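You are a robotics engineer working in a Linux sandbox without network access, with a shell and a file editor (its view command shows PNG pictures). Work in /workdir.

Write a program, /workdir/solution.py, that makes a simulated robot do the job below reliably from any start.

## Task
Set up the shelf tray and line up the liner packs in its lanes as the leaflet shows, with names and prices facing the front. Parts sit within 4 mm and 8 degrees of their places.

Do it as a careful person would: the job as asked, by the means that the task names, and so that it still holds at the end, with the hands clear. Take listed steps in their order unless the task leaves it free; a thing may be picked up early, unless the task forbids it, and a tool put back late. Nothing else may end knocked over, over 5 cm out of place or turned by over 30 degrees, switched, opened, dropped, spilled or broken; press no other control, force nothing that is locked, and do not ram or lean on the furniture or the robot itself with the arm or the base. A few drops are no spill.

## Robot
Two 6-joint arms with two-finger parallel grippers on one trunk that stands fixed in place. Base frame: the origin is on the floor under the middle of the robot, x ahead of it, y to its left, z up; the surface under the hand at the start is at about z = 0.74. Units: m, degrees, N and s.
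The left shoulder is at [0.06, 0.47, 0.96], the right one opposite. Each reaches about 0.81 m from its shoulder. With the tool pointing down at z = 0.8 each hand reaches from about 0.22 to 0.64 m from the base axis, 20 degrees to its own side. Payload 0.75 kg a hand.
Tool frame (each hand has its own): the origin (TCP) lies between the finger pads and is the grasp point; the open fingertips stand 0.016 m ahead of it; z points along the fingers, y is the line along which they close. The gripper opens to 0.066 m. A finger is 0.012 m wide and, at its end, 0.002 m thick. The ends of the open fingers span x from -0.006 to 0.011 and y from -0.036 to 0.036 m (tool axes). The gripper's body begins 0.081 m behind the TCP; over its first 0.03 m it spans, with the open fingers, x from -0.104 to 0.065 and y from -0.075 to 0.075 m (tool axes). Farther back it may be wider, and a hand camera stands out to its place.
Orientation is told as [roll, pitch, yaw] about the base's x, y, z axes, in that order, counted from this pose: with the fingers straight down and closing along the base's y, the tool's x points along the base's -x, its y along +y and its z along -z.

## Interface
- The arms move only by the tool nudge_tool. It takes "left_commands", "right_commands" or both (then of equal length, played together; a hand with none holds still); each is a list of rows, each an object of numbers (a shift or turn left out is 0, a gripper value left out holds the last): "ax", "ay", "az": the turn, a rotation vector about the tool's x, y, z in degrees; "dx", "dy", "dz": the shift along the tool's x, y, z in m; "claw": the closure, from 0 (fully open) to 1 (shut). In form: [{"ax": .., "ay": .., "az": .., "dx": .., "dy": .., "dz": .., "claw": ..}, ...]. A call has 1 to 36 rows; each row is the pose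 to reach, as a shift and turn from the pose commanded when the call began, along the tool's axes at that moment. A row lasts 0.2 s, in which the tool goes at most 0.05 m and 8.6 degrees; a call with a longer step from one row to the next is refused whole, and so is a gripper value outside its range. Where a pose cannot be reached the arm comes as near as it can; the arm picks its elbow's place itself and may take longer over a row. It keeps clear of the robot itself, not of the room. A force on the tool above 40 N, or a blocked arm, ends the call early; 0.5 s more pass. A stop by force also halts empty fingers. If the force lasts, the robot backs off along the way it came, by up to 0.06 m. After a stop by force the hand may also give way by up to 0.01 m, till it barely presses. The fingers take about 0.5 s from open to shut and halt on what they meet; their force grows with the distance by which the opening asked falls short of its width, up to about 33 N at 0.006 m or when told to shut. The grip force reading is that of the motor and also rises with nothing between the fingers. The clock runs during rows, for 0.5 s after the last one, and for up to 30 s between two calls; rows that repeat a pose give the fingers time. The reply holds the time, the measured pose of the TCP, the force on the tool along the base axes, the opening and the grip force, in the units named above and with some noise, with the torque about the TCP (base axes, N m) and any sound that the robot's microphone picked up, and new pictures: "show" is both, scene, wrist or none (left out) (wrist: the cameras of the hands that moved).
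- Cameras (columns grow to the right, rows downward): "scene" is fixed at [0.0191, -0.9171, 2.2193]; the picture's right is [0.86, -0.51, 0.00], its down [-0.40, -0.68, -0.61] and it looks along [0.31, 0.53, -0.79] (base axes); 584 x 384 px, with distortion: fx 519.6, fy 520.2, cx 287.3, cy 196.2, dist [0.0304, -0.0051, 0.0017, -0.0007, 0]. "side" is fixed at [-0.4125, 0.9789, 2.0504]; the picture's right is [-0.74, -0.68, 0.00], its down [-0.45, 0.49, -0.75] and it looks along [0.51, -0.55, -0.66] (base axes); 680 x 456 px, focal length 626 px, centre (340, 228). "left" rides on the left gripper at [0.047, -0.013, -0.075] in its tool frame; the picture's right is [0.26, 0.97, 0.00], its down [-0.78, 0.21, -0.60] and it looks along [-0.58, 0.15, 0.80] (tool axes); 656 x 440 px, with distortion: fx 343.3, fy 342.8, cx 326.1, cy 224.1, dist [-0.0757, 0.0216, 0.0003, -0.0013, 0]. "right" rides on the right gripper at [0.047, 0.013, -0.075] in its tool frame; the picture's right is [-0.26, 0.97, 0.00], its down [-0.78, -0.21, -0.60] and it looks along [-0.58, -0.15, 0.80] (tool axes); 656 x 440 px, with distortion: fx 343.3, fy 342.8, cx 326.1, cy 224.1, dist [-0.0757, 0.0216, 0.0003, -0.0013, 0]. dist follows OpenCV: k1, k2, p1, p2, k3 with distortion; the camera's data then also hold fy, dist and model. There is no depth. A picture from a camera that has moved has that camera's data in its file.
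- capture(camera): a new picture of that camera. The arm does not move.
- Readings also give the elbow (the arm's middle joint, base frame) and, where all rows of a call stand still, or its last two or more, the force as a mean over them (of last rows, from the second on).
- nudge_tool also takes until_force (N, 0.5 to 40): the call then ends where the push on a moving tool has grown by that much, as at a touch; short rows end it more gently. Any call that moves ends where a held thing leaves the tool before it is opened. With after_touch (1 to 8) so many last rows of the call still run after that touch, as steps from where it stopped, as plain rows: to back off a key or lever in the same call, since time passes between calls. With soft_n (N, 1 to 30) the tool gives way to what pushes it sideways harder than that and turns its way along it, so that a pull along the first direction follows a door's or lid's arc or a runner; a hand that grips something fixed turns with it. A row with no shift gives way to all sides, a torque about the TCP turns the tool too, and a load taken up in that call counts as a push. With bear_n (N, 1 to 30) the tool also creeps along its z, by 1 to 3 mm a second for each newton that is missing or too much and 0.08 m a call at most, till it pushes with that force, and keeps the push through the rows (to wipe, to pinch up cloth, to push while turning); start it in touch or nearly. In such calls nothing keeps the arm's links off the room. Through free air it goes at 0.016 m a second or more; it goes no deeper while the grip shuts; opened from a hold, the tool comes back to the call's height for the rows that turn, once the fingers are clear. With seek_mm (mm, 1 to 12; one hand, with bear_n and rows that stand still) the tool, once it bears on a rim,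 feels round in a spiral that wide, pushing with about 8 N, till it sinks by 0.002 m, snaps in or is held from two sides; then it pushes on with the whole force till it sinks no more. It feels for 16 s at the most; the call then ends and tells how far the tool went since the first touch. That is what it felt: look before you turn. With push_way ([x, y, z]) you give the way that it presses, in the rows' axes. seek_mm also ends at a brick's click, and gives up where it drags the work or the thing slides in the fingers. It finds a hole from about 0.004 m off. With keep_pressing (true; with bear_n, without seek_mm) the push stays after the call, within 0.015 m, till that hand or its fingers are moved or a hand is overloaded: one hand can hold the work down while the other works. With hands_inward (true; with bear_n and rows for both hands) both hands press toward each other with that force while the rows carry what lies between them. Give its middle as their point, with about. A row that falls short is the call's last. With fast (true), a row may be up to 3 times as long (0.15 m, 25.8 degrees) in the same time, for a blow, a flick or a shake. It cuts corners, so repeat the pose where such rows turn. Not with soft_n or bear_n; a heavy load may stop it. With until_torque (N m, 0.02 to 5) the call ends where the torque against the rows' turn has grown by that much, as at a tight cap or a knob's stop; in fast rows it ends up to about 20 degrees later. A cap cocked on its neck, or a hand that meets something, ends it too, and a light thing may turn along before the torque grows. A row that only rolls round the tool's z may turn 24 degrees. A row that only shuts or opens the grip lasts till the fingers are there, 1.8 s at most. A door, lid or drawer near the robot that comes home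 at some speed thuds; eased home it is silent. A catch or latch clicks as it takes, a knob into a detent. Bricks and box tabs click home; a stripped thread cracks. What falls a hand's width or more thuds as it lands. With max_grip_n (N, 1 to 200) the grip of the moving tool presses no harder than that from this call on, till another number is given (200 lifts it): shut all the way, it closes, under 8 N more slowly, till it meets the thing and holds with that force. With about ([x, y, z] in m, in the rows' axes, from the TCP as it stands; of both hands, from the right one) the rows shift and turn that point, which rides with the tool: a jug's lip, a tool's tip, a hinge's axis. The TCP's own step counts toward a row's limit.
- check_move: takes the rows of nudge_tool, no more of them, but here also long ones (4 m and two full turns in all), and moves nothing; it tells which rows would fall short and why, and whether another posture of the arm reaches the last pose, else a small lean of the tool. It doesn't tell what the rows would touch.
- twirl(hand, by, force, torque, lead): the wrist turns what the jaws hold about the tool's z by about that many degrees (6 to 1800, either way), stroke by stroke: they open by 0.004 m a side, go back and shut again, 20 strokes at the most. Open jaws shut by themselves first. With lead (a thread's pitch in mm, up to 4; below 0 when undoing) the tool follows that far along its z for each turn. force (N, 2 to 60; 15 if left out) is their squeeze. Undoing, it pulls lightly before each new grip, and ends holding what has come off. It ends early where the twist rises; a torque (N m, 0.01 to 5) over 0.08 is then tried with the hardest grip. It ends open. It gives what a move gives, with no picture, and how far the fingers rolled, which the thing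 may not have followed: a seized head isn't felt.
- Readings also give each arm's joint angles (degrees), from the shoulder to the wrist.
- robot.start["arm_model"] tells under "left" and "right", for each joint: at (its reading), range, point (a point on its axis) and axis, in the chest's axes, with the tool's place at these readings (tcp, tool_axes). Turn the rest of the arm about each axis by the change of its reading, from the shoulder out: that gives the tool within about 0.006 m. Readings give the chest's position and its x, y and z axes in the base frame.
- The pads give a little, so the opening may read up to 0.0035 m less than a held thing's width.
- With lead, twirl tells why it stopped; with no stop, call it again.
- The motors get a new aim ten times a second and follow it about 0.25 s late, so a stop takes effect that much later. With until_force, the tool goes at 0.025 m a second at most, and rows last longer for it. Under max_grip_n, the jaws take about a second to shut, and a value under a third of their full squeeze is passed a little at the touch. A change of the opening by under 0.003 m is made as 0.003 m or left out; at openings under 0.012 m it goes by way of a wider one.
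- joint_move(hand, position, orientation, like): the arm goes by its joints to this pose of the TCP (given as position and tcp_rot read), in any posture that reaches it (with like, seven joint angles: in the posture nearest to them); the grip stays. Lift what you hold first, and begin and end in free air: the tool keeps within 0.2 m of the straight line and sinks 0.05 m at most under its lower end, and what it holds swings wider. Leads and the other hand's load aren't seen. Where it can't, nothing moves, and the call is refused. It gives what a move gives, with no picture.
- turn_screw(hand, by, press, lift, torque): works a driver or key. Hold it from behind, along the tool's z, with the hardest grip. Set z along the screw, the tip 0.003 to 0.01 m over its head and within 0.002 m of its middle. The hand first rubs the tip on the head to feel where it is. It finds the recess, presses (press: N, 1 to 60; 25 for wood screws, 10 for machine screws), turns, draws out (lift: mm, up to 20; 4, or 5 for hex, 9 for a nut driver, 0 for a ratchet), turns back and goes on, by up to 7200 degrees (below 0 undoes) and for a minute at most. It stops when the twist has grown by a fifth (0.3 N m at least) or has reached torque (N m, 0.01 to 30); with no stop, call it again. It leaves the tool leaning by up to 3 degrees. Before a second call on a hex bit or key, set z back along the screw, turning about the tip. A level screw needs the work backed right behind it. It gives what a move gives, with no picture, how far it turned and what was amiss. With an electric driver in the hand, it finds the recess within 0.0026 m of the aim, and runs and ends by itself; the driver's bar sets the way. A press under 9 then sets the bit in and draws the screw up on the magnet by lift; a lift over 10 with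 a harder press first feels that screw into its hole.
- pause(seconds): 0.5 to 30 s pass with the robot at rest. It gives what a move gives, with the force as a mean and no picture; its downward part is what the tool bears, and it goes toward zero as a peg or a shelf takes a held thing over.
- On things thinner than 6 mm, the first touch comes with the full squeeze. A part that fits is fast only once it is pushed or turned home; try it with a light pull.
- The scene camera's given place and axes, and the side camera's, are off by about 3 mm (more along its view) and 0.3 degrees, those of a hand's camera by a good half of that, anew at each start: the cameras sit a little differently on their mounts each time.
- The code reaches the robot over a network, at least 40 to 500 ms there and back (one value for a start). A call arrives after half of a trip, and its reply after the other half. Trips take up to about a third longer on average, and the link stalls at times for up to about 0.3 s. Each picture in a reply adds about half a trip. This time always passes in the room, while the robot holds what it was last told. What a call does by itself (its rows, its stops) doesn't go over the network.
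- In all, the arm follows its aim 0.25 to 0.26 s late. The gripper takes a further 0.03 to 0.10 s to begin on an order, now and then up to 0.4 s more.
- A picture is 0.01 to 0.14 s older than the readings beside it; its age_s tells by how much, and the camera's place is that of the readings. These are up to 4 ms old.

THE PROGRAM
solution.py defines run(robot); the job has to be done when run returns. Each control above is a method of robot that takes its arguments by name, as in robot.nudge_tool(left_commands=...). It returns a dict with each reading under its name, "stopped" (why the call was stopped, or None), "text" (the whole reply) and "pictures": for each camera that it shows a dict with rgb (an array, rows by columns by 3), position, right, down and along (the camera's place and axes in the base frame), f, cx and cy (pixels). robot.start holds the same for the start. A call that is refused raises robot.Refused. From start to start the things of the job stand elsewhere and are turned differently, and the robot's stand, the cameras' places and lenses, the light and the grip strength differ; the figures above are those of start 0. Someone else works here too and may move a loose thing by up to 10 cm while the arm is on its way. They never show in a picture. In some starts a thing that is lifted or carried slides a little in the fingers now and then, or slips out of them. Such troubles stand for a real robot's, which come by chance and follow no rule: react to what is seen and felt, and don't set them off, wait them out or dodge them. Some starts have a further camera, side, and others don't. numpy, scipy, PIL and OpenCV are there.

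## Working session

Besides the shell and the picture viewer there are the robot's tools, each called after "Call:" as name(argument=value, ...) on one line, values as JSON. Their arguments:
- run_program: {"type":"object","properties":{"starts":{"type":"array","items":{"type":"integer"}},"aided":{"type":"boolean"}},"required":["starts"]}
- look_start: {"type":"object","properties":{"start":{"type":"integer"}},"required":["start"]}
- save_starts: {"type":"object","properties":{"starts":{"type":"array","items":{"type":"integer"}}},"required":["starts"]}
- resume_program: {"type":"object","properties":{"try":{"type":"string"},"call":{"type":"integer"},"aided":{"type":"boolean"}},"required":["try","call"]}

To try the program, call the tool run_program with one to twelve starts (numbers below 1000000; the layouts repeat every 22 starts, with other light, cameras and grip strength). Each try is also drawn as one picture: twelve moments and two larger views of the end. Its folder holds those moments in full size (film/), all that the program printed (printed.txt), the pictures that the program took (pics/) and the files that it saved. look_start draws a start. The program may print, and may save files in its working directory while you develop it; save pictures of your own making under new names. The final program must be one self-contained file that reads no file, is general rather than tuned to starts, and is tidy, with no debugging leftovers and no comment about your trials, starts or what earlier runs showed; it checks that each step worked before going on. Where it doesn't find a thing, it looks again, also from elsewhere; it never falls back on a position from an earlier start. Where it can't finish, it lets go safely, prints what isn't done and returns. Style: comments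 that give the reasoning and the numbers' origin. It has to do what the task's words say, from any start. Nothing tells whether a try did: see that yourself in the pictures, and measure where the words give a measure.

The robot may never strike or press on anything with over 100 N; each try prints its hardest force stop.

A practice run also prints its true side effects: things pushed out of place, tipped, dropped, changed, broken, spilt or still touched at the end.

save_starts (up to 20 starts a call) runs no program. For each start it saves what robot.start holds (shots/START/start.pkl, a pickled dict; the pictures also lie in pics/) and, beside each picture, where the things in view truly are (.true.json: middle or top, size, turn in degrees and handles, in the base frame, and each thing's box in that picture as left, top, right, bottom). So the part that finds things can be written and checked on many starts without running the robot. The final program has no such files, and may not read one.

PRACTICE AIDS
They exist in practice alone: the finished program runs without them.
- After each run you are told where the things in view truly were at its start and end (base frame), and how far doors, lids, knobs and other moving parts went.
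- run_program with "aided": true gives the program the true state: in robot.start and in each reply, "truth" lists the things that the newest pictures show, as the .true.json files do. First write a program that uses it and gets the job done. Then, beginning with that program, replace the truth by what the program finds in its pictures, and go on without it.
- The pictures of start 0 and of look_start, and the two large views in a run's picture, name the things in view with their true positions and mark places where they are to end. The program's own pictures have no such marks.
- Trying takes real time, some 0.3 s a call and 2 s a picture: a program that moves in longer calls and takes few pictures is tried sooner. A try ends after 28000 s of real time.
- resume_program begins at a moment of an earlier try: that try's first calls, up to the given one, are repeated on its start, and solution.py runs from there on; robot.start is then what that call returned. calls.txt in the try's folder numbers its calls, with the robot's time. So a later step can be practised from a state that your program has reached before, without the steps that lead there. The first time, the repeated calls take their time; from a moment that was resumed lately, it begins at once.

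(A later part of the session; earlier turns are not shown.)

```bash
        points = np.r_[apply(part.world(), marks), apply(goal, marks), self.tray_points()[::2]]
        low = arm.limbs(arm.joints(goal @ inv(part.T)))[:7]

        def dislike(sights):
            # Half along the plate, so that both its side and its line show.
            return 6 * (np.abs(sights @ goal[:3, 1]) - 0.45) ** 2 + 4 * (sights[:, 2] + 0.75) ** 2

        for _ in range(3):
            view = self.look(watcher, points, 0.27, dislike, avoid=eyes, keep_off=low)
            eyes.append(view.eye())
            if self.see_tray(view, watcher) and (part.is_pack or self.measure_held(view, watcher, part)):
                return True
        return False

    def measure_held(self, view, arm, part):
        """A held part can slide along the fingers and swing about the line between them, but little else."""
        pivot = Frame(pose(part.T[:3, :3], TIP - 4 * MM * Z), part.parent)
        x, y, z = apply(inv(pivot.T), part.T[:3, 3])
        lever = np.eye(6)
        lever[:3, 3:] = [[0, z, -y], [-z, 0, x], [y, -x, 0]]
        priors = [spread((slide, 0.6, slide), (1.5, swing, 0.5)) for slide, swing in ((2, 2), (6, 10))]
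        return any(self.measure(view, arm, part, lever @ prior @ lever.T) for prior in priors)

    def put(self, arm, part, goal):
        """Sets the held part down at a pose in the tray or on the mat, and lets go."""
        base = self.tray if np.abs(apply(inv(self.tray.T), goal[:3, 3])[:2] / (0.146, 0.102)).max() < 1 else self.mat
        goal = Frame(inv(base.world()) @ goal, base)

        def tool(height):
            return shift(z=height) @ goal.world() @ inv(part.T)

        def corners():
            return apply(part.T, box((-0.5, 0.5), (0,), (0,)) * part.length / MM)

        self.travel(arm, arm.joints(tool(LIFT)))
        for attempt in range(4):
            if arm.held is None:
                return
            if part.is_pack:
                if base is self.tray and not attempt:
                    self.watch(arm, part, goal.world())
                arm.line(tool(0.03))
                self.measure_held(arm.view(), arm, part)
            else:
                arm.line(tool(0.035))
                if not self.watch(arm, part, goal.world()):
                    raise Stuck("not seen in the hand")
            if not arm.settle(tool(0.017), corners(), 0.7 * MM, pace=8 * MM) and self.dropped(arm):
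                return
            end = 4 * MM if part.kind == "fence" else -1.5 * MM
            arm.line(tool(end), pace=4 * MM, learn=False)
            if self.dropped(arm):
                return
            if arm.miss(tool(max(end, 0)), corners())[:, 2].max() < 3 * MM:
                break
            arm.line(tool(0.02))
        arm.open(part.thickness + (3.5 * MM if part.is_pack or part.kind == "fence" else 10 * MM))
        arm.held = None
        part.put(goal.world(), base if base is self.tray else None)
        arm.line(shift(z=0.015) @ arm.tool.T, pace=5 * MM, learn=False)
        arm.line(shift(z=LIFT - 0.015) @ arm.tool.T)
        if part.is_pack:
            arm.open(OPEN)
            view, seer = arm.view(), arm
        else:
            view, seer = self.other(arm).view(), self.other(arm)
        self.see_tray(view, seer)
        if not self.measure(view, seer, part, ON_MAT if part.is_pack else spread((2, 1, 3), (3, 2, 0.5))):
            self.forget(part)

    def fill(self, place):
        """Brings a part to its place and sees that it sits there."""
        for _ in range(8):
            if place.part and place.holds(place.part):
                return
            taken = [p.part for p in self.places]
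            if not any(p.kind == place.kind and p not in taken for p in self.parts) and not place.part:
                self.survey([place.kind], near=place.world()[:3, 3])
            choice = [place.part] if place.part else [p for p in self.parts if p.kind == place.kind and p not in taken]
            if not choice:
                raise Stuck(f"no {place.kind} is to be seen")
            (cost, arm, G, _), part = min(((self.plan(p, place), p) for p in choice), key=lambda option: option[0][0])
            if cost == np.inf:
                raise Stuck(f"the {place.kind} is out of reach")
            origin, place.part = part.world(), part
            if self.pick(arm, part, G):
                if part.is_pack:
                    self.measure_held(arm.view(), arm, part)
                cost, _, _, goal = self.plan(part, place, holder=arm)
                self.put(arm, part, goal if cost < np.inf else origin)
        raise Stuck(f"the {place.kind} doesn't come to sit in its place")

    def prepare(self):
        self.locate_tray()
        self.home = self.tray.T
        self.mat.put(self.tray.T @ shift(2 * MM))
        for arm in self.arms:
            self.calibrate(arm)
        self.survey(KINDS)


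GRIP = (200, 15)
E
cat > dev/harness.py <<'E'


# ================================================================ dev harness
import pickle, time, os, glob, traceback
np.set_printoptions(precision=1, suppress=True, linewidth=200)
def mmdeg(x): return np.r_[np.asarray(x)[:3]/MM,np.asarray(x)[3:]/DEG]
class EndOfLog(BaseException): pass
class Logged:
    """Wraps the robot: replays the first calls from a log, records the rest."""
    def __init__(s, robot, replay=None, n=0):
        s.robot=robot; s.log=[]; s.old=[]; s.Refused=robot.Refused if robot else type('Refused',(Exception,),{})
        if replay:
            d=pickle.load(open(f'/workdir/runs/{replay}/log.pkl','rb')); s.start=s.thaw(d[0][2]); s.old=d[1:n+1]; s.log=[d[0]]
        else:
            s.start=robot.start; s.log=[('start',{},s.freeze(robot.start))]
        s.last=s.start
    def freeze(s,r):
        return dict(r,text=r.get('text','')[-700:] if r.get('stopped') or 'sound' in r.get('text','') else '',pictures={k:dict(p,rgb=cv2.imencode('.png',np.asarray(p['rgb']))[1]) for k,p in r.get('pictures',{}).items()})
    def thaw(s,r): return dict(r,pictures={k:dict(p,rgb=cv2.imdecode(p['rgb'],1)) for k,p in r['pictures'].items()})
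    def __getattr__(s,name):
        def call(**kw):
            k=len(s.log)-1
            if k<len(s.old):
                n0,kw0,r=s.old[k]
                if n0!=name or set(kw0)!=set(kw) or any(len(kw0[a])!=len(kw[a]) for a in kw if a.endswith('commands')): print('REPLAY DIVERGES at',k+1,n0,name); raise EndOfLog
                s.log.append(s.old[k]); s.last=s.thaw(r); return s.last
            if s.robot is None: raise EndOfLog
            r=getattr(s.robot,name)(**kw); s.log.append((name,kw,s.freeze(r))); s.last=r
            if r.get('stopped'): print(f'  !! call {k+1} stopped:',r['stopped'])
            for line in r['text'].split('\n'):
                if 'sound' in line or 'short' in line or 'reach' in line: print(f'  !! call {k+1}:',line[:200])
            return r
        return call
DEV=dict(robot=None,quiet=0,draw=None)
def ncall(): return len(DEV['robot'].log)-1
def say(*a):
    if ncall()>=DEV['quiet']: print(f'[{ncall()}]',*a,flush=True)
def brief(a):
    if isinstance(a,Arm): return a.name[0].upper()
    if isinstance(a,(Part,Place)): return a.kind+str(np.r_[a.world()[:3,3]/MM,yaw_of(a.world())].round().astype(int).tolist()).replace(' ','')
    return None
def spy(cls,name,after=None,before=None):
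    f=getattr(cls,name)
    def g(self,*a,**k):
        if before: before(self,*a,**k)
        r=f(self,*a,**k)
        if after: after(r,self,*a,**k)
        return r
    setattr(cls,name,g)
def truth_of(part):
    c=apply(part.world(),part.height/2*Z); T=[t for t in DEV['robot'].last.get('truth',[]) if part.kind.split()[-1] in t['name']]
    if not T: return ''
    t=min(T,key=lambda t:np.linalg.norm(t['centre']-c)); return f"true-est {(t['centre']-c)/MM} yaw {t['yaw']} tilt {t['tilt']}"
def fit_done(r,self,view,things,scene,frame,prior,least=.6):
    what=things[0].kind if isinstance(things[0],Part) else 'tray' if len(things)==1 else 'fingers'
    say(f'    fit {what} {"ok" if self.good else "BAD"} {self.share:.2f} n={self.count} moved',mmdeg(self.moved),'sd',mmdeg(np.sqrt(np.diag(self.covariance)))) if DEV.get('fits') or (not self.good and DEV.get('bad')) else None
    if DEV['draw'] and ncall()>=DEV['quiet']: DEV['draw'](view,self,what)
spy(Fit,'__init__',fit_done)
spy(Job,'locate_tray',lambda r,s: say('tray at',s.tray.T[:2,3]/MM,yaw_of(s.tray.T)))
spy(Job,'calibrate',lambda r,s,a: say('calibrated',a.name,a.errors[:6],a.errors[6:9]/MM,'mount',mmdeg(difference(camera_mount(a.side),a.mount))))
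spy(Job,'survey',lambda r,s,*a,**k: say('survey ->',len(s.parts),'missing',s.missing(KINDS)))
spy(Job,'drag_tray',lambda r,s,goal,*a,**k: say('tray off goal by',mmdeg(difference(goal,s.tray.T))))
spy(Job,'measure',lambda r,s,v,arm,p,prior: say('   measure',arm.name[0],r,brief(p),'held' if p.parent in[a.tool for a in s.arms] else '',truth_of(p)) if DEV.get('more') or not r else None)
def grip_text(G): return f'tip {apply(G,TIP)/MM} tilt {np.degrees(np.arctan2(G[0,2],-G[2,2])):.0f} lean {np.degrees(np.arcsin(G[2,1])):.0f} cam {G[2,0]:.1f}'
spy(Job,'pick',before=lambda s,arm,p,G: say('pick',brief(arm),brief(p),grip_text(G)),after=lambda r,s,arm,p,G: say('  picked',r,'gap',round(arm.gap/MM,1)) if DEV.get('more') or not r else None)
spy(Job,'put',before=lambda s,arm,p,g: say(' put at',(inv(s.tray.T)@g)[:3,3]/MM,grip_text(inv(p.T))))
spy(Job,'fill',lambda r,s,pl: say('DONE',pl.kind,mmdeg(pl.offset(pl.part)),'t',DEV['robot'].last['time']))
spy(Arm,'line',lambda r,s,T,*a,**k: say('      line',s.name[0],'z %.0f'%((apply(T,TIP)[2]-MAT_TOP)/MM),'miss',s.miss(T,TIP)/MM,rotvec(s.tool.T[:3,:3]@T[:3,:3].T)/DEG,'F',DEV['robot'].last[s.name+'_force']) if DEV.get('lines') else None)
def dev_run(robot,main,replay=None,n=0,**opts):
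    DEV.update(opts); DEV['robot']=r=Logged(robot,replay,n); DEV['quiet']=opts.get('quiet',n); t0=time.process_time()
    try: main(r)
    except EndOfLog: print('end of log')
    except Exception: traceback.print_exc(file=__import__('sys').stdout)
    finally:
        print('calls',ncall(),'time',r.last['time'],'cpu',round(time.process_time()-t0))
        if robot: pickle.dump(r.log,open('log.pkl','wb'))
E
cat > mk.sh <<'E'
#!/bin/bash
# mk.sh 'python text defining run'
cd /workdir; cat src/[a-z]_*.py dev/harness.py > solution.py; echo "$1" >> solution.py; python3 -c "import ast;ast.parse(open('solution.py').read())"
E
chmod +x mk.sh; ./mk.sh '
def main(r):
    job=Job(r); job.prepare(); print([brief(p) for p in job.parts])
    DEV["lines"]=1; job.pull_tray()
def run(robot): dev_run(robot,main,fits=1)'
cat > dev/fake.py <<'E'
"""A kinematic stand-in for smoke tests: no pictures worth anything."""
import pickle,sys,time
exec(open('/workdir/solution.py').read())
class Fake:
    Refused=type('Refused',(Exception,),{})
    def __init__(s):
        s.start=pickle.load(open('/workdir/shots/0/start.pkl','rb'));s.r=dict(s.start)
        s.T={h:pose(Rotation.from_euler('xyz',s.r[h+'_tcp_rot'],degrees=True).as_matrix()@DOWN,s.r[h+'_position']) for h in('left','right')}
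    def out(s,cam=None):
        for h,T in s.T.items(): s.r[h+'_position']=T[:3,3].tolist();s.r[h+'_tcp_rot']=Rotation.from_matrix(T[:3,:3]@DOWN).as_euler('xyz',degrees=True).tolist()
        return dict(s.r,stopped=None,text='',pictures={cam:s.start['pictures'][cam]} if cam else {})
    def joint_move(s,hand,position,orientation,like): s.T[hand]=pose(Rotation.from_euler('xyz',orientation,degrees=True).as_matrix()@DOWN,position);return s.out()
    def capture(s,camera): return s.out(camera)
    def nudge_tool(s,**k):
        for h in s.T:
            if h+'_commands' in k:
                r=k[h+'_commands'][-1];s.T[h]=s.T[h]@step(np.array([r[a] for a in('dx','dy','dz','ax','ay','az')])*(1,1,1,DEG,DEG,DEG));s.r[h+'_finger_gap']=.066*(1-r['claw'])
        return s.out()
def world(job,y0,yaws=None):
    job.tray.T=job.home=shift(.55,y0,MAT_TOP);job.mat.put(shift(.552,y0,MAT_TOP))
    job.parts=[Part(k,flat(.588,y0-y,MAT_TOP)) for k,y in(('divider',.16),('divider',.21),('divider',.26),('back plate',.3135),('fence',.37))]
    job.parts+=[Part(k+' ticket',flat(.418,y0-y,MAT_TOP,-90)) for k,y in(('rose',.2),('plain',.31))]
    pos=[(x,y) for x in(.448,.553,.658) for y in(.165,.27,.375)][:8]
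    job.parts+=[Part(('rose','plain')[i%2]+' pack',flat(x,y0+y,MAT_TOP,-90 if yaws is None else yaws[i])) for i,(x,y) in enumerate(pos)]
if __name__=='__main__':
    r=DEV['robot']=Logged(Fake());job=Job(r)
    for a in job.arms: a.jump(job.rest(a))
    import kin
    q=np.array([20,30,70,25,50,-40.]);print(chain(-1,q)[2][:3,3]/MM,kin.fk('right',q)[0]/MM,solve(-1,chain(-1,q)[2]))
    exec(open('/workdir/dev/arm0.py').read().split('class Arm')[0].replace('def play','def kin_play'),kin.__dict__);print(np.array(play(-1,q))*10,np.array(kin.kin_play('right',q))*10)
    print((SIGHTS@AIM)[[0,1,12,60]]*10)
    for y0 in(.05,0,-.05):
        world(job,y0,np.random.default_rng(1).uniform(-180,180,8) if y0==0 else None);job.tray.T=job.home@shift(-PULL);print('y0',y0)
        for pl in job.places: pl.part=None
        for pl in job.places:
            if pl.kind=='fence': job.tray.T=job.home
            t0=time.time();out=[]
            for hop in range(4):
                taken=[p.part for p in job.places]
                ch=[pl.part] if pl.part else [p for p in job.parts if p.kind==pl.kind and p not in taken]
                (c,arm,G,dest),p=min(((job.plan(p,pl),p) for p in ch),key=lambda o:o[0][0])
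                if c==np.inf: out.append('NONE '+brief(p));break
                out.append(f'{brief(p) if not hop else ""} {c:.1f} {brief(arm)} {grip_text(G)[:-8]}');pl.part=p;p.put(dest,job.tray)
                if pl.holds(p):break
            print(round(time.time()-t0,1),*out)
E
cd dev && python3 fake.py
```

```text
[ 601.5 -204.1  978.9] [ 601.5 -204.1  978.9] [ 20.  30.  70.  25.  50. -40.]
[[ 0.  15.2  4.5 -1.6  1.8  0. ]
 [ 1.6 12.6  4.3  1.7  2.8  1.8]] [[ 0.  15.2  4.5 -1.6  1.8  0. ]
 [ 1.6 12.6  4.3  1.7  2.8  1.8]]
[[ 1.  -0.  -9.9]
 [ 1.  -0.  -9.9]
 [ 3.4 -0.  -9.4]
 [ 3.2  1.2 -9.4]]
y0 0.05
0.0 back plate[588,-264,748,0] 8.2 R tip [-76.8   0.   46. ] tilt 48 lean 0 
0.2 divider[588,-210,748,0] 7.9 R tip [-36.8   0.   22. ] tilt 0 lean 0  0.7 L tip [-36.8   0.   22. ] tilt 24 lean -0
0.0 divider[588,-110,748,0] 1.0 R tip [-36.8   0.   22. ] tilt 30 lean -0
0.0 divider[588,-160,748,0] 0.3 R tip [ 0.  0. 22.] tilt 18 lean -0
0.1 plain pack[448,320,748,-90] 0.3 L tip [ 0.  0. 49.] tilt 18 lean -0
0.1 plain pack[553,425,748,-90] 0.0 L tip [ 0.  0. 49.] tilt 0 lean 0
0.1 plain pack[553,215,748,-90] 0.0 L tip [ 0.  0. 49.] tilt 0 lean 0
0.0 plain pack[658,320,748,-90] 5.2 L tip [ 0.   0.  42.4] tilt 0 lean 15
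0.1 rose pack[448,215,748,-90] 3.7 L tip [ 0.  0. 49.] tilt 36 lean 0 
0.1 rose pack[448,425,748,-90] 0.5 L tip [ 0.  0. 49.] tilt 24 lean -0
0.1 rose pack[553,320,748,-90] 0.1 L tip [ 0.  0. 49.] tilt 12 lean -0
0.0 rose pack[658,215,748,-90] 6.8 L tip [ 0.   0.  42.4] tilt 24 lean -14
0.1 fence[588,-320,748,0] 2.6 R tip [-57.6   0.   28. ] tilt 6 lean -0
0.0 plain ticket[418,-260,748,-90] 3.4 R tip [ 0.  0. 26.] tilt -30 lean 0 
0.0 rose ticket[418,-150,748,-90] 0.1 R tip [ 0.  0. 26.] tilt -12 lean 0
y0 0
0.0 back plate[588,-314,748,0] 5.3 R tip [-76.8   0.   46. ] tilt 42 lean -0
0.1 divider[588,-160,748,0] 3.3 R tip [-98.   0.  22.] tilt 36 lean -0
0.0 divider[588,-210,748,0] 0.4 R tip [ 0.  0. 22.] tilt 18 lean -0
0.0 divider[588,-260,748,0] 0.2 R tip [-36.8   0.   22. ] tilt 0 lean 0
0.1 plain pack[448,270,748,162] 0.9 L tip [ 0.  0. 49.] tilt 30 lean -0
0.1 plain pack[553,375,748,-28] 0.9 L tip [ 0.  0. 49.] tilt 12 lean 0 
0.0 plain pack[553,165,748,162] 1.0 L tip [ 0.  0. 49.] tilt -6 lean 0 
0.0 plain pack[658,270,748,-33] 1.4 L tip [ 0.  0. 49.] tilt 30 lean -0
0.3 rose pack[448,165,748,4] 8.0 L tip [ 0.  0. 49.] tilt 12 lean -0  0.8 R tip [ 0.  0. 49.] tilt -30 lean 0
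0.2 rose pack[448,375,748,-128] 1.1 L tip [ 0.  0. 49.] tilt 36 lean -0
0.1 rose pack[553,270,748,-68] 0.5 L tip [ 0.  0. 49.] tilt 24 lean -0
0.1 rose pack[658,165,748,118] 8.5 L tip [ 0.  0. 49.] tilt -36 lean 0  0.2 L tip [ 0.  0. 49.] tilt 12 lean -0
0.0 fence[588,-370,748,0] 0.6 R tip [-28.8   0.   28. ] tilt 6 lean 0 
0.0 plain ticket[418,-310,748,-90] 0.5 R tip [ 0.  0. 26.] tilt -24 lean 0
0.0 rose ticket[418,-200,748,-90] 0.0 R tip [ 0.  0. 26.] tilt 0 lean 0
y0 -0.05
0.0 back plate[588,-364,748,0] 3.1 R tip [-76.8   0.   46. ] tilt 24 lean -0
0.1 divider[588,-210,748,0] 0.7 R tip [-36.8   0.   22. ] tilt 24 lean -0
0.0 divider[588,-310,748,0] 0.1 R tip [ 0.  0. 22.] tilt 0 lean 0
0.0 divider[588,-260,748,0] 0.2 R tip [-36.8   0.   22. ] tilt 0 lean 0
0.1 plain pack[553,325,748,-90] 2.4 L tip [ 0.  0. 49.] tilt 36 lean -0
0.1 plain pack[448,220,748,-90] 0.5 L tip [ 0.  0. 49.] tilt 24 lean -0
0.0 plain pack[553,115,748,-90] 0.5 L tip [ 0.  0. 49.] tilt 24 lean -0
0.0 plain pack[658,220,748,-90] 6.7 L tip [ 0.   0.  42.4] tilt 24 lean -14
0.3 rose pack[448,115,748,-90] 7.9 L tip [ 0.  0. 49.] tilt 24 lean -0  0.3 R tip [ 0.  0. 49.] tilt -18 lean 0
0.3 rose pack[448,325,748,-90] 7.6 L tip [ 0.  0. 49.] tilt 24 lean -0  0.0 R tip [ 0.  0. 49.] tilt 0 lean 0
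0.2 rose pack[553,220,748,-90] 1.1 L tip [ 0.  0. 49.] tilt 36 lean -0
0.1 rose pack[658,115,748,-90] 11.0 L tip [ 0.   0.  38.2] tilt 24 lean 23 
0.0 fence[588,-420,748,0] 0.2 R tip [-28.8   0.   28. ] tilt 0 lean 0
0.0 plain ticket[418,-360,748,-90] 0.1 R tip [ 0.  0. 26.] tilt -12 lean 0
0.0 rose ticket[418,-250,748,-90] 0.0 R tip [ 0.  0. 26.] tilt 0 lean 0
```

```bash
cd /workdir && ls -la . src dev && cat mk.sh && cat src/a_geo.py src/b_shape.py src/c_models.py
```

```text
.:
total 140
drwxr-xr-x 10 agent agent  4096 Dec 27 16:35 .
drwxr-xr-x 22 root  root   4096 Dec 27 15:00 ..
-rw-r--r--  1 agent agent   614 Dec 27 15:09 crop.py
drwxr-xr-x  2 agent agent  4096 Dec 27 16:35 dev
-rw-r--r--  1 agent agent   521 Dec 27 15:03 lst.py
-rw-r--r--  1 agent agent   818 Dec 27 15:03 lst2.py
-rwxr-xr-x  1 agent agent   197 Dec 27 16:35 mk.sh
-rw-r--r--  1 agent agent   785 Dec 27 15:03 mont.py
drwxr-xr-x  3 agent agent  4096 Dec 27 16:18 old
drwxr-xr-x  2 agent agent  4096 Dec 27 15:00 pics
drwxr-xr-x 11 agent agent  4096 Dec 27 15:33 runs
drwxr-xr-x 22 agent agent  4096 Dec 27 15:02 shots
-rw-r--r--  1 agent agent 80126 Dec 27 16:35 solution.py
drwxr-xr-x  2 agent agent  4096 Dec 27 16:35 src
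drwxr-xr-x  3 agent agent  4096 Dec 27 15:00 start0
drwxr-xr-x  2 agent agent  4096 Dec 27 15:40 v

dev:
total 372
drwxr-xr-x  2 agent agent   4096 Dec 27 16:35 .
drwxr-xr-x 10 agent agent   4096 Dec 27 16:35 ..
-rw-r--r--  1 agent agent   3237 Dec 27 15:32 arm0.py
-rw-r--r--  1 agent agent   3580 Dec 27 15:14 ba.pkl
-rw-r--r--  1 agent agent   2995 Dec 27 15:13 ba.py
-rw-r--r--  1 agent agent   1652 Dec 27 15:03 base.py
-rw-r--r--  1 agent agent  92897 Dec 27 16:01 cal.pkl
-rw-r--r--  1 agent agent   8903 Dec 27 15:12 ef.py
-rw-r--r--  1 agent agent   3139 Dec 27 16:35 fake.py
-rw-r--r--  1 agent agent   1480 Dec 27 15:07 geo.py
-rw-r--r--  1 agent agent   5257 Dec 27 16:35 harness.py
-rw-r--r--  1 agent agent   1750 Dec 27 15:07 kin.py
-rw-r--r--  1 agent agent   6773 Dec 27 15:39 mounts.pkl
-rw-r--r--  1 agent agent    659 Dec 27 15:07 t1.py
-rw-r--r--  1 agent agent    725 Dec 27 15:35 t10.py
-rw-r--r--  1 agent agent    783 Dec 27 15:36 t11.py
-rw-r--r--  1 agent agent    744 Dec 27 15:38 t12.py
-rw-r--r--  1 agent agent   3441 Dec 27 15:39 t13.py
-rw-r--r--  1 agent agent   1977 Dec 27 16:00 t14.py
-rw-r--r--  1 agent agent    696 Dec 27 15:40 t15.py
-rw-r--r--  1 agent agent   2700 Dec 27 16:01 t16.py
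-rw-r--r--  1 agent agent    742 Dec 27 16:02 t17.py
-rw-r--r--  1 agent agent 111145 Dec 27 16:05 t18.pkl
-rw-r--r--  1 agent agent   5231 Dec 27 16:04 t18.py
-rw-r--r--  1 agent agent   1666 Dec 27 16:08 t19.py
-rw-r--r--  1 agent agent    654 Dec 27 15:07 t2.py
-rw-r--r--  1 agent agent   2589 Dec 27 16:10 t20.py
-rw-r--r--  1 agent agent   1476 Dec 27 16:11 t21.py
-rw-r--r--  1 agent agent    438 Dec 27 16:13 t22.py
-rw-r--r--  1 agent agent   1952 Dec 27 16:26 t23.py
-rw-r--r--  1 agent agent    622 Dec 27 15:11 t3.py
-rw-r--r--  1 agent agent    958 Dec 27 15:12 t4.py
-rw-r--r--  1 agent agent    374 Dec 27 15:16 t5.py
-rw-r--r--  1 agent agent   1420 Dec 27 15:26 t6.py
-rw-r--r--  1 agent agent   1395 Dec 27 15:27 t7.py
-rw-r--r--  1 agent agent   1805 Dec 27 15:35 t8.py
-rw-r--r--  1 agent agent    645 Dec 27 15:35 t9.py
-rw-r--r--  1 agent agent   2735 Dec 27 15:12 traym.py
-rw-r--r--  1 agent agent   1282 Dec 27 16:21 vz.py

src:
total 96
drwxr-xr-x  2 agent agent  4096 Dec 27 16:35 .
drwxr-xr-x 10 agent agent  4096 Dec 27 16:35 ..
-rw-r--r--  1 agent agent  1578 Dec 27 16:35 a_geo.py
-rw-r--r--  1 agent agent  5935 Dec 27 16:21 b_shape.py
-rw-r--r--  1 agent agent  5805 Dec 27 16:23 c_models.py
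-rw-r--r--  1 agent agent 14945 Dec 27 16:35 d_fit.py
-rw-r--r--  1 agent agent  6681 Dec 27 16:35 e_find.py
-rw-r--r--  1 agent agent 12957 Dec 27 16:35 f_arm.py
-rw-r--r--  1 agent agent 26807 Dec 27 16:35 g_job.py
#!/bin/bash
# mk.sh 'python text defining run'
cd /workdir; cat src/[a-z]_*.py dev/harness.py > solution.py; echo "$1" >> solution.py; python3 -c "import ast;ast.parse(open('solution.py').read())"
import copy
import itertools

import cv2
import numpy as np
from scipy.optimize import least_squares
from scipy.spatial import ConvexHull
from scipy.spatial.transform import Rotation

# ---------------------------------------------------------------- poses (4 x 4 matrices, m)

MM = 0.001
DEG = np.pi / 180
X, Y, Z = np.eye(3)
DOWN = np.diag([-1.0, 1.0, -1.0])       # the tool's axes at roll, pitch and yaw 0


def turn(axis, degrees):
    return cv2.Rodrigues(np.asarray(axis, float) * degrees * DEG)[0]


def rotvec(R):
    return Rotation.from_matrix(R).as_rotvec()


def pose(R=np.eye(3), t=(0, 0, 0)):
    T = np.eye(4)
    T[:3, :3], T[:3, 3] = R, t
    return T


def shift(x=0.0, y=0.0, z=0.0):
    return pose(t=(x, y, z))


def flat(x, y, z, yaw=0.0):
    return pose(turn(Z, yaw), (x, y, z))


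def inv(T):
    return pose(T[:3, :3].T, -T[:3, :3].T @ T[:3, 3])


def apply(T, points):
    return np.asarray(points) @ T[:3, :3].T + T[:3, 3]


def step(x):
    """The pose for a shift x[:3] and a turn x[3:] (m, rad)."""
    return pose(turn(x[3:], 1 / DEG), x[:3])


def difference(A, B):
    """Shift and turn from A to B, in A's axes."""
    D = inv(A) @ B
    return np.r_[D[:3, 3], rotvec(D[:3, :3])]


def yaw_of(T):
    return np.arctan2(T[1, 0], T[0, 0]) / DEG


def unit(v):
    return v / np.linalg.norm(v, axis=-1, keepdims=True)


def spread(shift_mm, turn_deg):
    """The covariance of a pose from its standard deviations, each one number or one per axis."""
    return np.diag(np.r_[np.ones(3) * shift_mm * MM, np.ones(3) * turn_deg * DEG] ** 2 + 1e-14)


# ---------------------------------------------------------------- shapes

# Colours as the hands' cameras show them. Only ratios are used, so light and colour cast drop out.
COLOURS = {
    "white": (185, 195, 205), "shade": (115, 122, 132), "rail": (68, 75, 85), "mat": (105, 115, 130),
    "rim": (105, 85, 55), "table": (150, 132, 100), "leaflet": (160, 160, 150), "robot": (28, 28, 30),
    "teal": (25, 100, 105), "black": (30, 33, 42), "yellow": (165, 135, 20), "rose": (200, 75, 120),
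    "plain": (185, 197, 210), "film": (150, 150, 150),
}
COLOUR_NAMES = list(COLOURS)
LOG_COLOURS = np.log(np.array(list(COLOURS.values()), float) + 10)


def telling(own, behind):
    """Whether an outline of one colour shows reliably against another."""
    if own in ("rim", "shade") or "film" in (own, behind):      # side faces and packs: their look varies
        return False
    if own == "rail":                                           # a rail's lit bevel is as grey as the mat
        return behind == "white"
    if own == "mat":
        return behind in ("rim", "table")
    return np.linalg.norm(LOG_COLOURS[COLOUR_NAMES.index(own)] - LOG_COLOURS[COLOUR_NAMES.index(behind)]) > 0.3


TELLING = np.array([[telling(own, behind) for behind in COLOURS] for own in COLOURS])


def box(x, y, z):
    """Corners of a box from its ranges in mm."""
    return np.array(list(itertools.product(x, y, z)), float) * MM


class Shape:
    """Convex solids, each given by its corners and a colour name."""

    def __init__(self, solids, spacing=8 * MM):
        planes, edges = [], []
        for k, (points, _) in enumerate(solids):
            hull = ConvexHull(points)
            planes.append(np.unique(np.round(hull.equations, 7) + 0.0, axis=0))
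            for i, neighbours in enumerate(hull.neighbors):
                for corner, j in enumerate(neighbours):
                    n1, n2 = hull.equations[[i, j], :3]
                    if j > i and n1 @ n2 < 1 - 1e-8:
                        a, b = points[np.delete(hull.simplices[i], corner)]
                        edges.append((a, b, n1, n2, k))
        most = max(map(len, planes))
        self.planes = np.array([np.resize(p, (most, 4)) for p in planes], np.float32)
        self.low = np.array([p.min(0) for p, _ in solids], np.float32)
        self.high = np.array([p.max(0) for p, _ in solids], np.float32)
        self.colour = np.array([COLOUR_NAMES.index(c) for _, c in solids])
        self.a, self.b, self.n1, self.n2, self.solid = map(np.array, zip(*edges))
        self.corners = np.concatenate([p for p, _ in solids])
        self.samples = np.concatenate([np.linspace(a, b, int(np.linalg.norm(b - a) / spacing) + 2)
                                       for a, b in zip(self.a, self.b)])
        self.middle = (self.low.min(0) + self.high.max(0)) / 2
        self.half = self.high.max(0) - self.middle

    def cast(self, origin, rays):
        """Distance along each ray to the first solid hit, and that solid's colour."""
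        origin, rays = origin.astype(np.float32), rays.astype(np.float32) + 1e-12
        distance, colour = np.full(len(rays), np.inf), np.full(len(rays), -1)
        near, far = 0, np.inf
        for i in range(3):
            t0 = (self.low[:, i] - origin[i]) / rays[:, i, None]
            t1 = (self.high[:, i] - origin[i]) / rays[:, i, None]
            near, far = np.maximum(near, np.minimum(t0, t1)), np.minimum(far, np.maximum(t0, t1))
        r, k = np.nonzero(near <= far)
        slope = (self.planes[k, :, :3] @ rays[r, :, None])[..., 0] + 1e-12
        t = -(self.planes[..., :3] @ origin + self.planes[..., 3])[k] / slope
        enter = np.where(slope < 0, t, -np.inf).max(1, initial=-np.inf)
        hit = np.nonzero((enter < np.where(slope > 0, t, np.inf).min(1, initial=np.inf)) & (enter > 0))[0]
        hit = hit[np.argsort(-enter[hit])]
        distance[r[hit]], colour[r[hit]] = enter[hit], self.colour[k[hit]]
        return distance, colour

    def clearance(self, points, enough):
        """A lower bound on the points' distance from the shape (negative inside), up to enough."""
        points = points[(np.abs(points - self.middle) < self.half + enough).all(1)]
        heights = points @ self.planes[..., :3].transpose(0, 2, 1) + self.planes[:, None, :, 3]
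        return heights.max(2).min(initial=enough)


class Frame:
    """A pose T in its parent frame, with a shape if it is a thing."""

    def __init__(self, T, parent=None, shape=None):
        self.T, self.parent, self.shape = T, parent, shape

    def world(self):
        return self.T if self.parent is None else self.parent.world() @ self.T

    def within(self, other):
        return self is other or (self.parent is not None and self.parent.within(other))

    def put(self, T, parent=None):
        """Sets the pose in the base frame, and the frame that it rides with from here on."""
        self.T, self.parent = T if parent is None else inv(parent.world()) @ T, parent


def cast(things, origin, rays):
    """Distance along each ray to the first thing hit, and the colour there."""
    distance, colour = np.full(len(rays), np.inf), np.full(len(rays), -1)
    for thing in things:
        T = thing.world()
        d, c = thing.shape.cast(apply(inv(T), origin), rays @ T[:3, :3])
        nearer = d < distance
        distance[nearer], colour[nearer] = d[nearer], c[nearer]
    return distance, colour


def clearance(movers, things, enough=0.02):
    """The least distance between two groups of things, up to enough."""
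    for thing in things:
        to_thing = inv(thing.world())
        for mover in movers:
            T, a, b = to_thing @ mover.world(), mover.shape, thing.shape
            if (np.abs(apply(T, a.middle) - b.middle) < b.half + np.abs(T[:3, :3]) @ a.half + enough).all():
                enough = min(b.clearance(apply(T, a.samples), enough), a.clearance(apply(inv(T), b.corners), enough))
    return enough


# ---------------------------------------------------------------- the kit (mm, measured in close-up pictures)

MAT_TOP = 0.748                 # m; the mat is 8 mm thick and lies on the table
FLOOR, RAIL_TOP = 5.5, 17.6     # above the tray's underside
BACK_X, FENCE_X, TICKET_X = 137.9, -122.0, -136.8       # the cross slots, from the tray's middle
LANE = 88.4                     # from divider to divider
PACK_X = (97.0, 37.8, -21.4, -80.6)                     # four packs spread evenly over a lane, as drawn
KINDS = {                       # length, thickness, height, colour
    "back plate": (192, 3, 70, "black"), "divider": (245, 3, 42, "teal"), "fence": (192, 3, 38, "yellow"),
    "plain ticket": (56, 3, 36, "plain"), "rose ticket": (56, 3, 36, "rose"),
    "plain pack": (73, 51, 59, "film"), "rose pack": (73, 51, 59, "film"),
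}
SHAPES = {kind: Shape([(box((-l / 2, l / 2), (-t / 2, t / 2), (0, h)), colour)])
          for kind, (l, t, h, colour) in KINDS.items()}


class Part(Frame):
    """A plate, ticket or pack. Origin: the middle of its underside; x runs along it; any print faces -y."""

    def __init__(self, kind, T):
        super().__init__(T, None, SHAPES[kind])
        self.kind, self.is_pack = kind, kind.endswith("pack")
        self.length, self.thickness, self.height = np.array(KINDS[kind][:3]) * MM


def tray_shape():
    def rail(x, y, bevel, bevel_height):
        inner = [(a + bevel, b - bevel) for a, b in (sorted(x), sorted(y))]
        return np.r_[box(x, y, (FLOOR, RAIL_TOP - bevel_height)), box(*inner, (RAIL_TOP,))], "rail"

    def slot_floor(x, y):
        return box(x, y, (FLOOR, FLOOR + 0.5)), "rail"

    solids = [(box((-145.7, 145.3), (-102, 102), (FLOOR - 0.1, FLOOR)), "white"),
              (box((-145.68, 145.28), (-101.98, 101.98), (0, FLOOR - 0.2)), "shade")]
    for x, y, half in ((BACK_X, 0, 97.5), (FENCE_X, 0, 97.5), (TICKET_X, LANE / 2, 29.3), (TICKET_X, -LANE / 2, 29.3)):
        solids.append(slot_floor((x - 4, x + (10 if y else 4)), (y - half, y + half)))
        for s in (-1, 1):
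            solids.append(rail((x + 2 * s, x + 5.85 * s), (y - half, y + half), 1.6, 2.5))
            solids.append(rail((x - 5.9, x + 5.9), (y + half * s, y + (half + 3.85) * s), 1.6, 2.5))
    for y, x in itertools.product((-LANE, 0, LANE), ((-116, -84.7), (100.5, 132))):
        solids.append(slot_floor(x, (y - 2, y + 2)))
        solids += [rail(x, (y + 1.8 * s, y + 4.75 * s), 1.3, 3.2) for s in (-1, 1)]
    return Shape(solids)


def mat_shape():
    """The mat, the table round it and the leaflet that leans behind it; origin in the middle of its top."""
    return Shape([(box((-169.7, 169.7), (-430, 430), (-0.1, 0)), "mat"),
                  (box((-169.68, 169.68), (-429.98, 429.98), (-8, -0.2)), "rim"),
                  (box((169.7, 182), (-430, 430), (-8, -7)), "shade"),
                  (box((-340, 300), (-900, 600), (-40, -8)), "table"),
                  (np.r_[box((178, 183), (-205, 205), (-8,)), box((258, 263), (-205, 205), (265,))], "leaflet")], 1.0)


PRINTS = {                      # the film, the light wave, the dark wave and lettering
    "plain pack": ((205, 220, 235), (125, 170, 215), (25, 75, 150)),
    "rose pack": ((230, 100, 150), (232, 175, 205), (125, 25, 65)),
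}


def pack_print(kind, blur, pitch):
    """Points on a pack's domed top and their colours: the name, a line of text and two waves at the front."""
    x, y = np.meshgrid(np.arange(-36, 36.1, 0.5), np.arange(-28, 28.1, 0.5))
    film, light, dark = np.array(PRINTS[kind], float)
    rgb = np.ones(x.shape + (3,)) * film
    rgb[(np.abs(x) < 18.4) & (np.abs(y - 8.8) < 2.5)] += 0.47 * (dark - film)
    rgb[(np.abs(x) < 25.1) & (np.abs(y + 0.8) < 1.9)] += 0.4 * (dark - film)
    rgb[y < -13.3 - 1.8 * np.cos((x + 7.2) * 2 * np.pi / 23.7)] = light
    rgb[y < -18.4 + 1.8 * np.cos((x + 2.5) * 2 * np.pi / 23.7)] = dark
    rgb = cv2.GaussianBlur(rgb, (0, 0), 2 * blur)
    n = round(2 * pitch)
    x, y, rgb = (a[12:97:n, 12:133:n] for a in (x, y, rgb))     # 6 mm clear of the rounded edges
    return np.dstack([x, y, 62.2 - 3.0 * (x / 36) ** 2 - 3.7 * (y / 25) ** 2]) * MM, rgb


def tint(kind, rgb):
    """How strongly pixels have the hue of a pack's print, whatever the light: blue over red, or red over green."""
    more, less = (2, 0) if kind == "plain pack" else (0, 1)
    return np.log((rgb[..., more] + 10) / (rgb[..., less] + 10))


# ---------------------------------------------------------------- the hand (mm, tool axes)

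def finger_shapes(side):
    """The wedge of a finger and its knuckle, from the pad's place (side: +1 or -1 along y)."""
    wedge = np.r_[box((-1.55, 8.4), (0, 1.8), (16,)),
                  np.array([(-20.75, 5.2, -38), (15.4, 5.2, -38), (19.1, 25.4, -38), (-10, 25.4, -38)]) * MM]
    knuckle = [box((6, 25), (4, 28), (-64, -45)), np.r_[wedge[4:], box((-28, 16), (7, 32), (-81,))]]
    return [Shape([(p * (1, side, 1), "robot") for p in solids], spacing)
            for solids, spacing in (([wedge], 2 * MM), (knuckle, 8 * MM))]


FINGERS = {side: finger_shapes(side) for side in (-1, 1)}
TIP = np.array([3.4, 0, 16]) * MM       # between the ends of the fingers
OPEN = 0.066
# The body as the robot's description bounds it, the camera beside it, and the wrist behind both.
BODY = Shape([(box((-104, 65), (-75, 75), (-125, -81)), "robot"), (box((48, 68), (-35, 35), (-81, -76)), "robot"),
              (box((-50, 60), (-45, 45), (-230, -125)), "robot")], 12 * MM)
LINK = Shape([(box((-20, 320), (-45, 45), (-45, 45)), "robot")], 20 * MM)       # upper arm or forearm


def camera_mount(side):
    """The described place of a hand's camera (side: +1 left, -1 right)."""
    return pose(turn(Z, 165.15 * side) @ turn(Y, 36.62) @ turn(Z, -90), np.array([47.2, -12.45 * side, -75.45]) * MM)
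```

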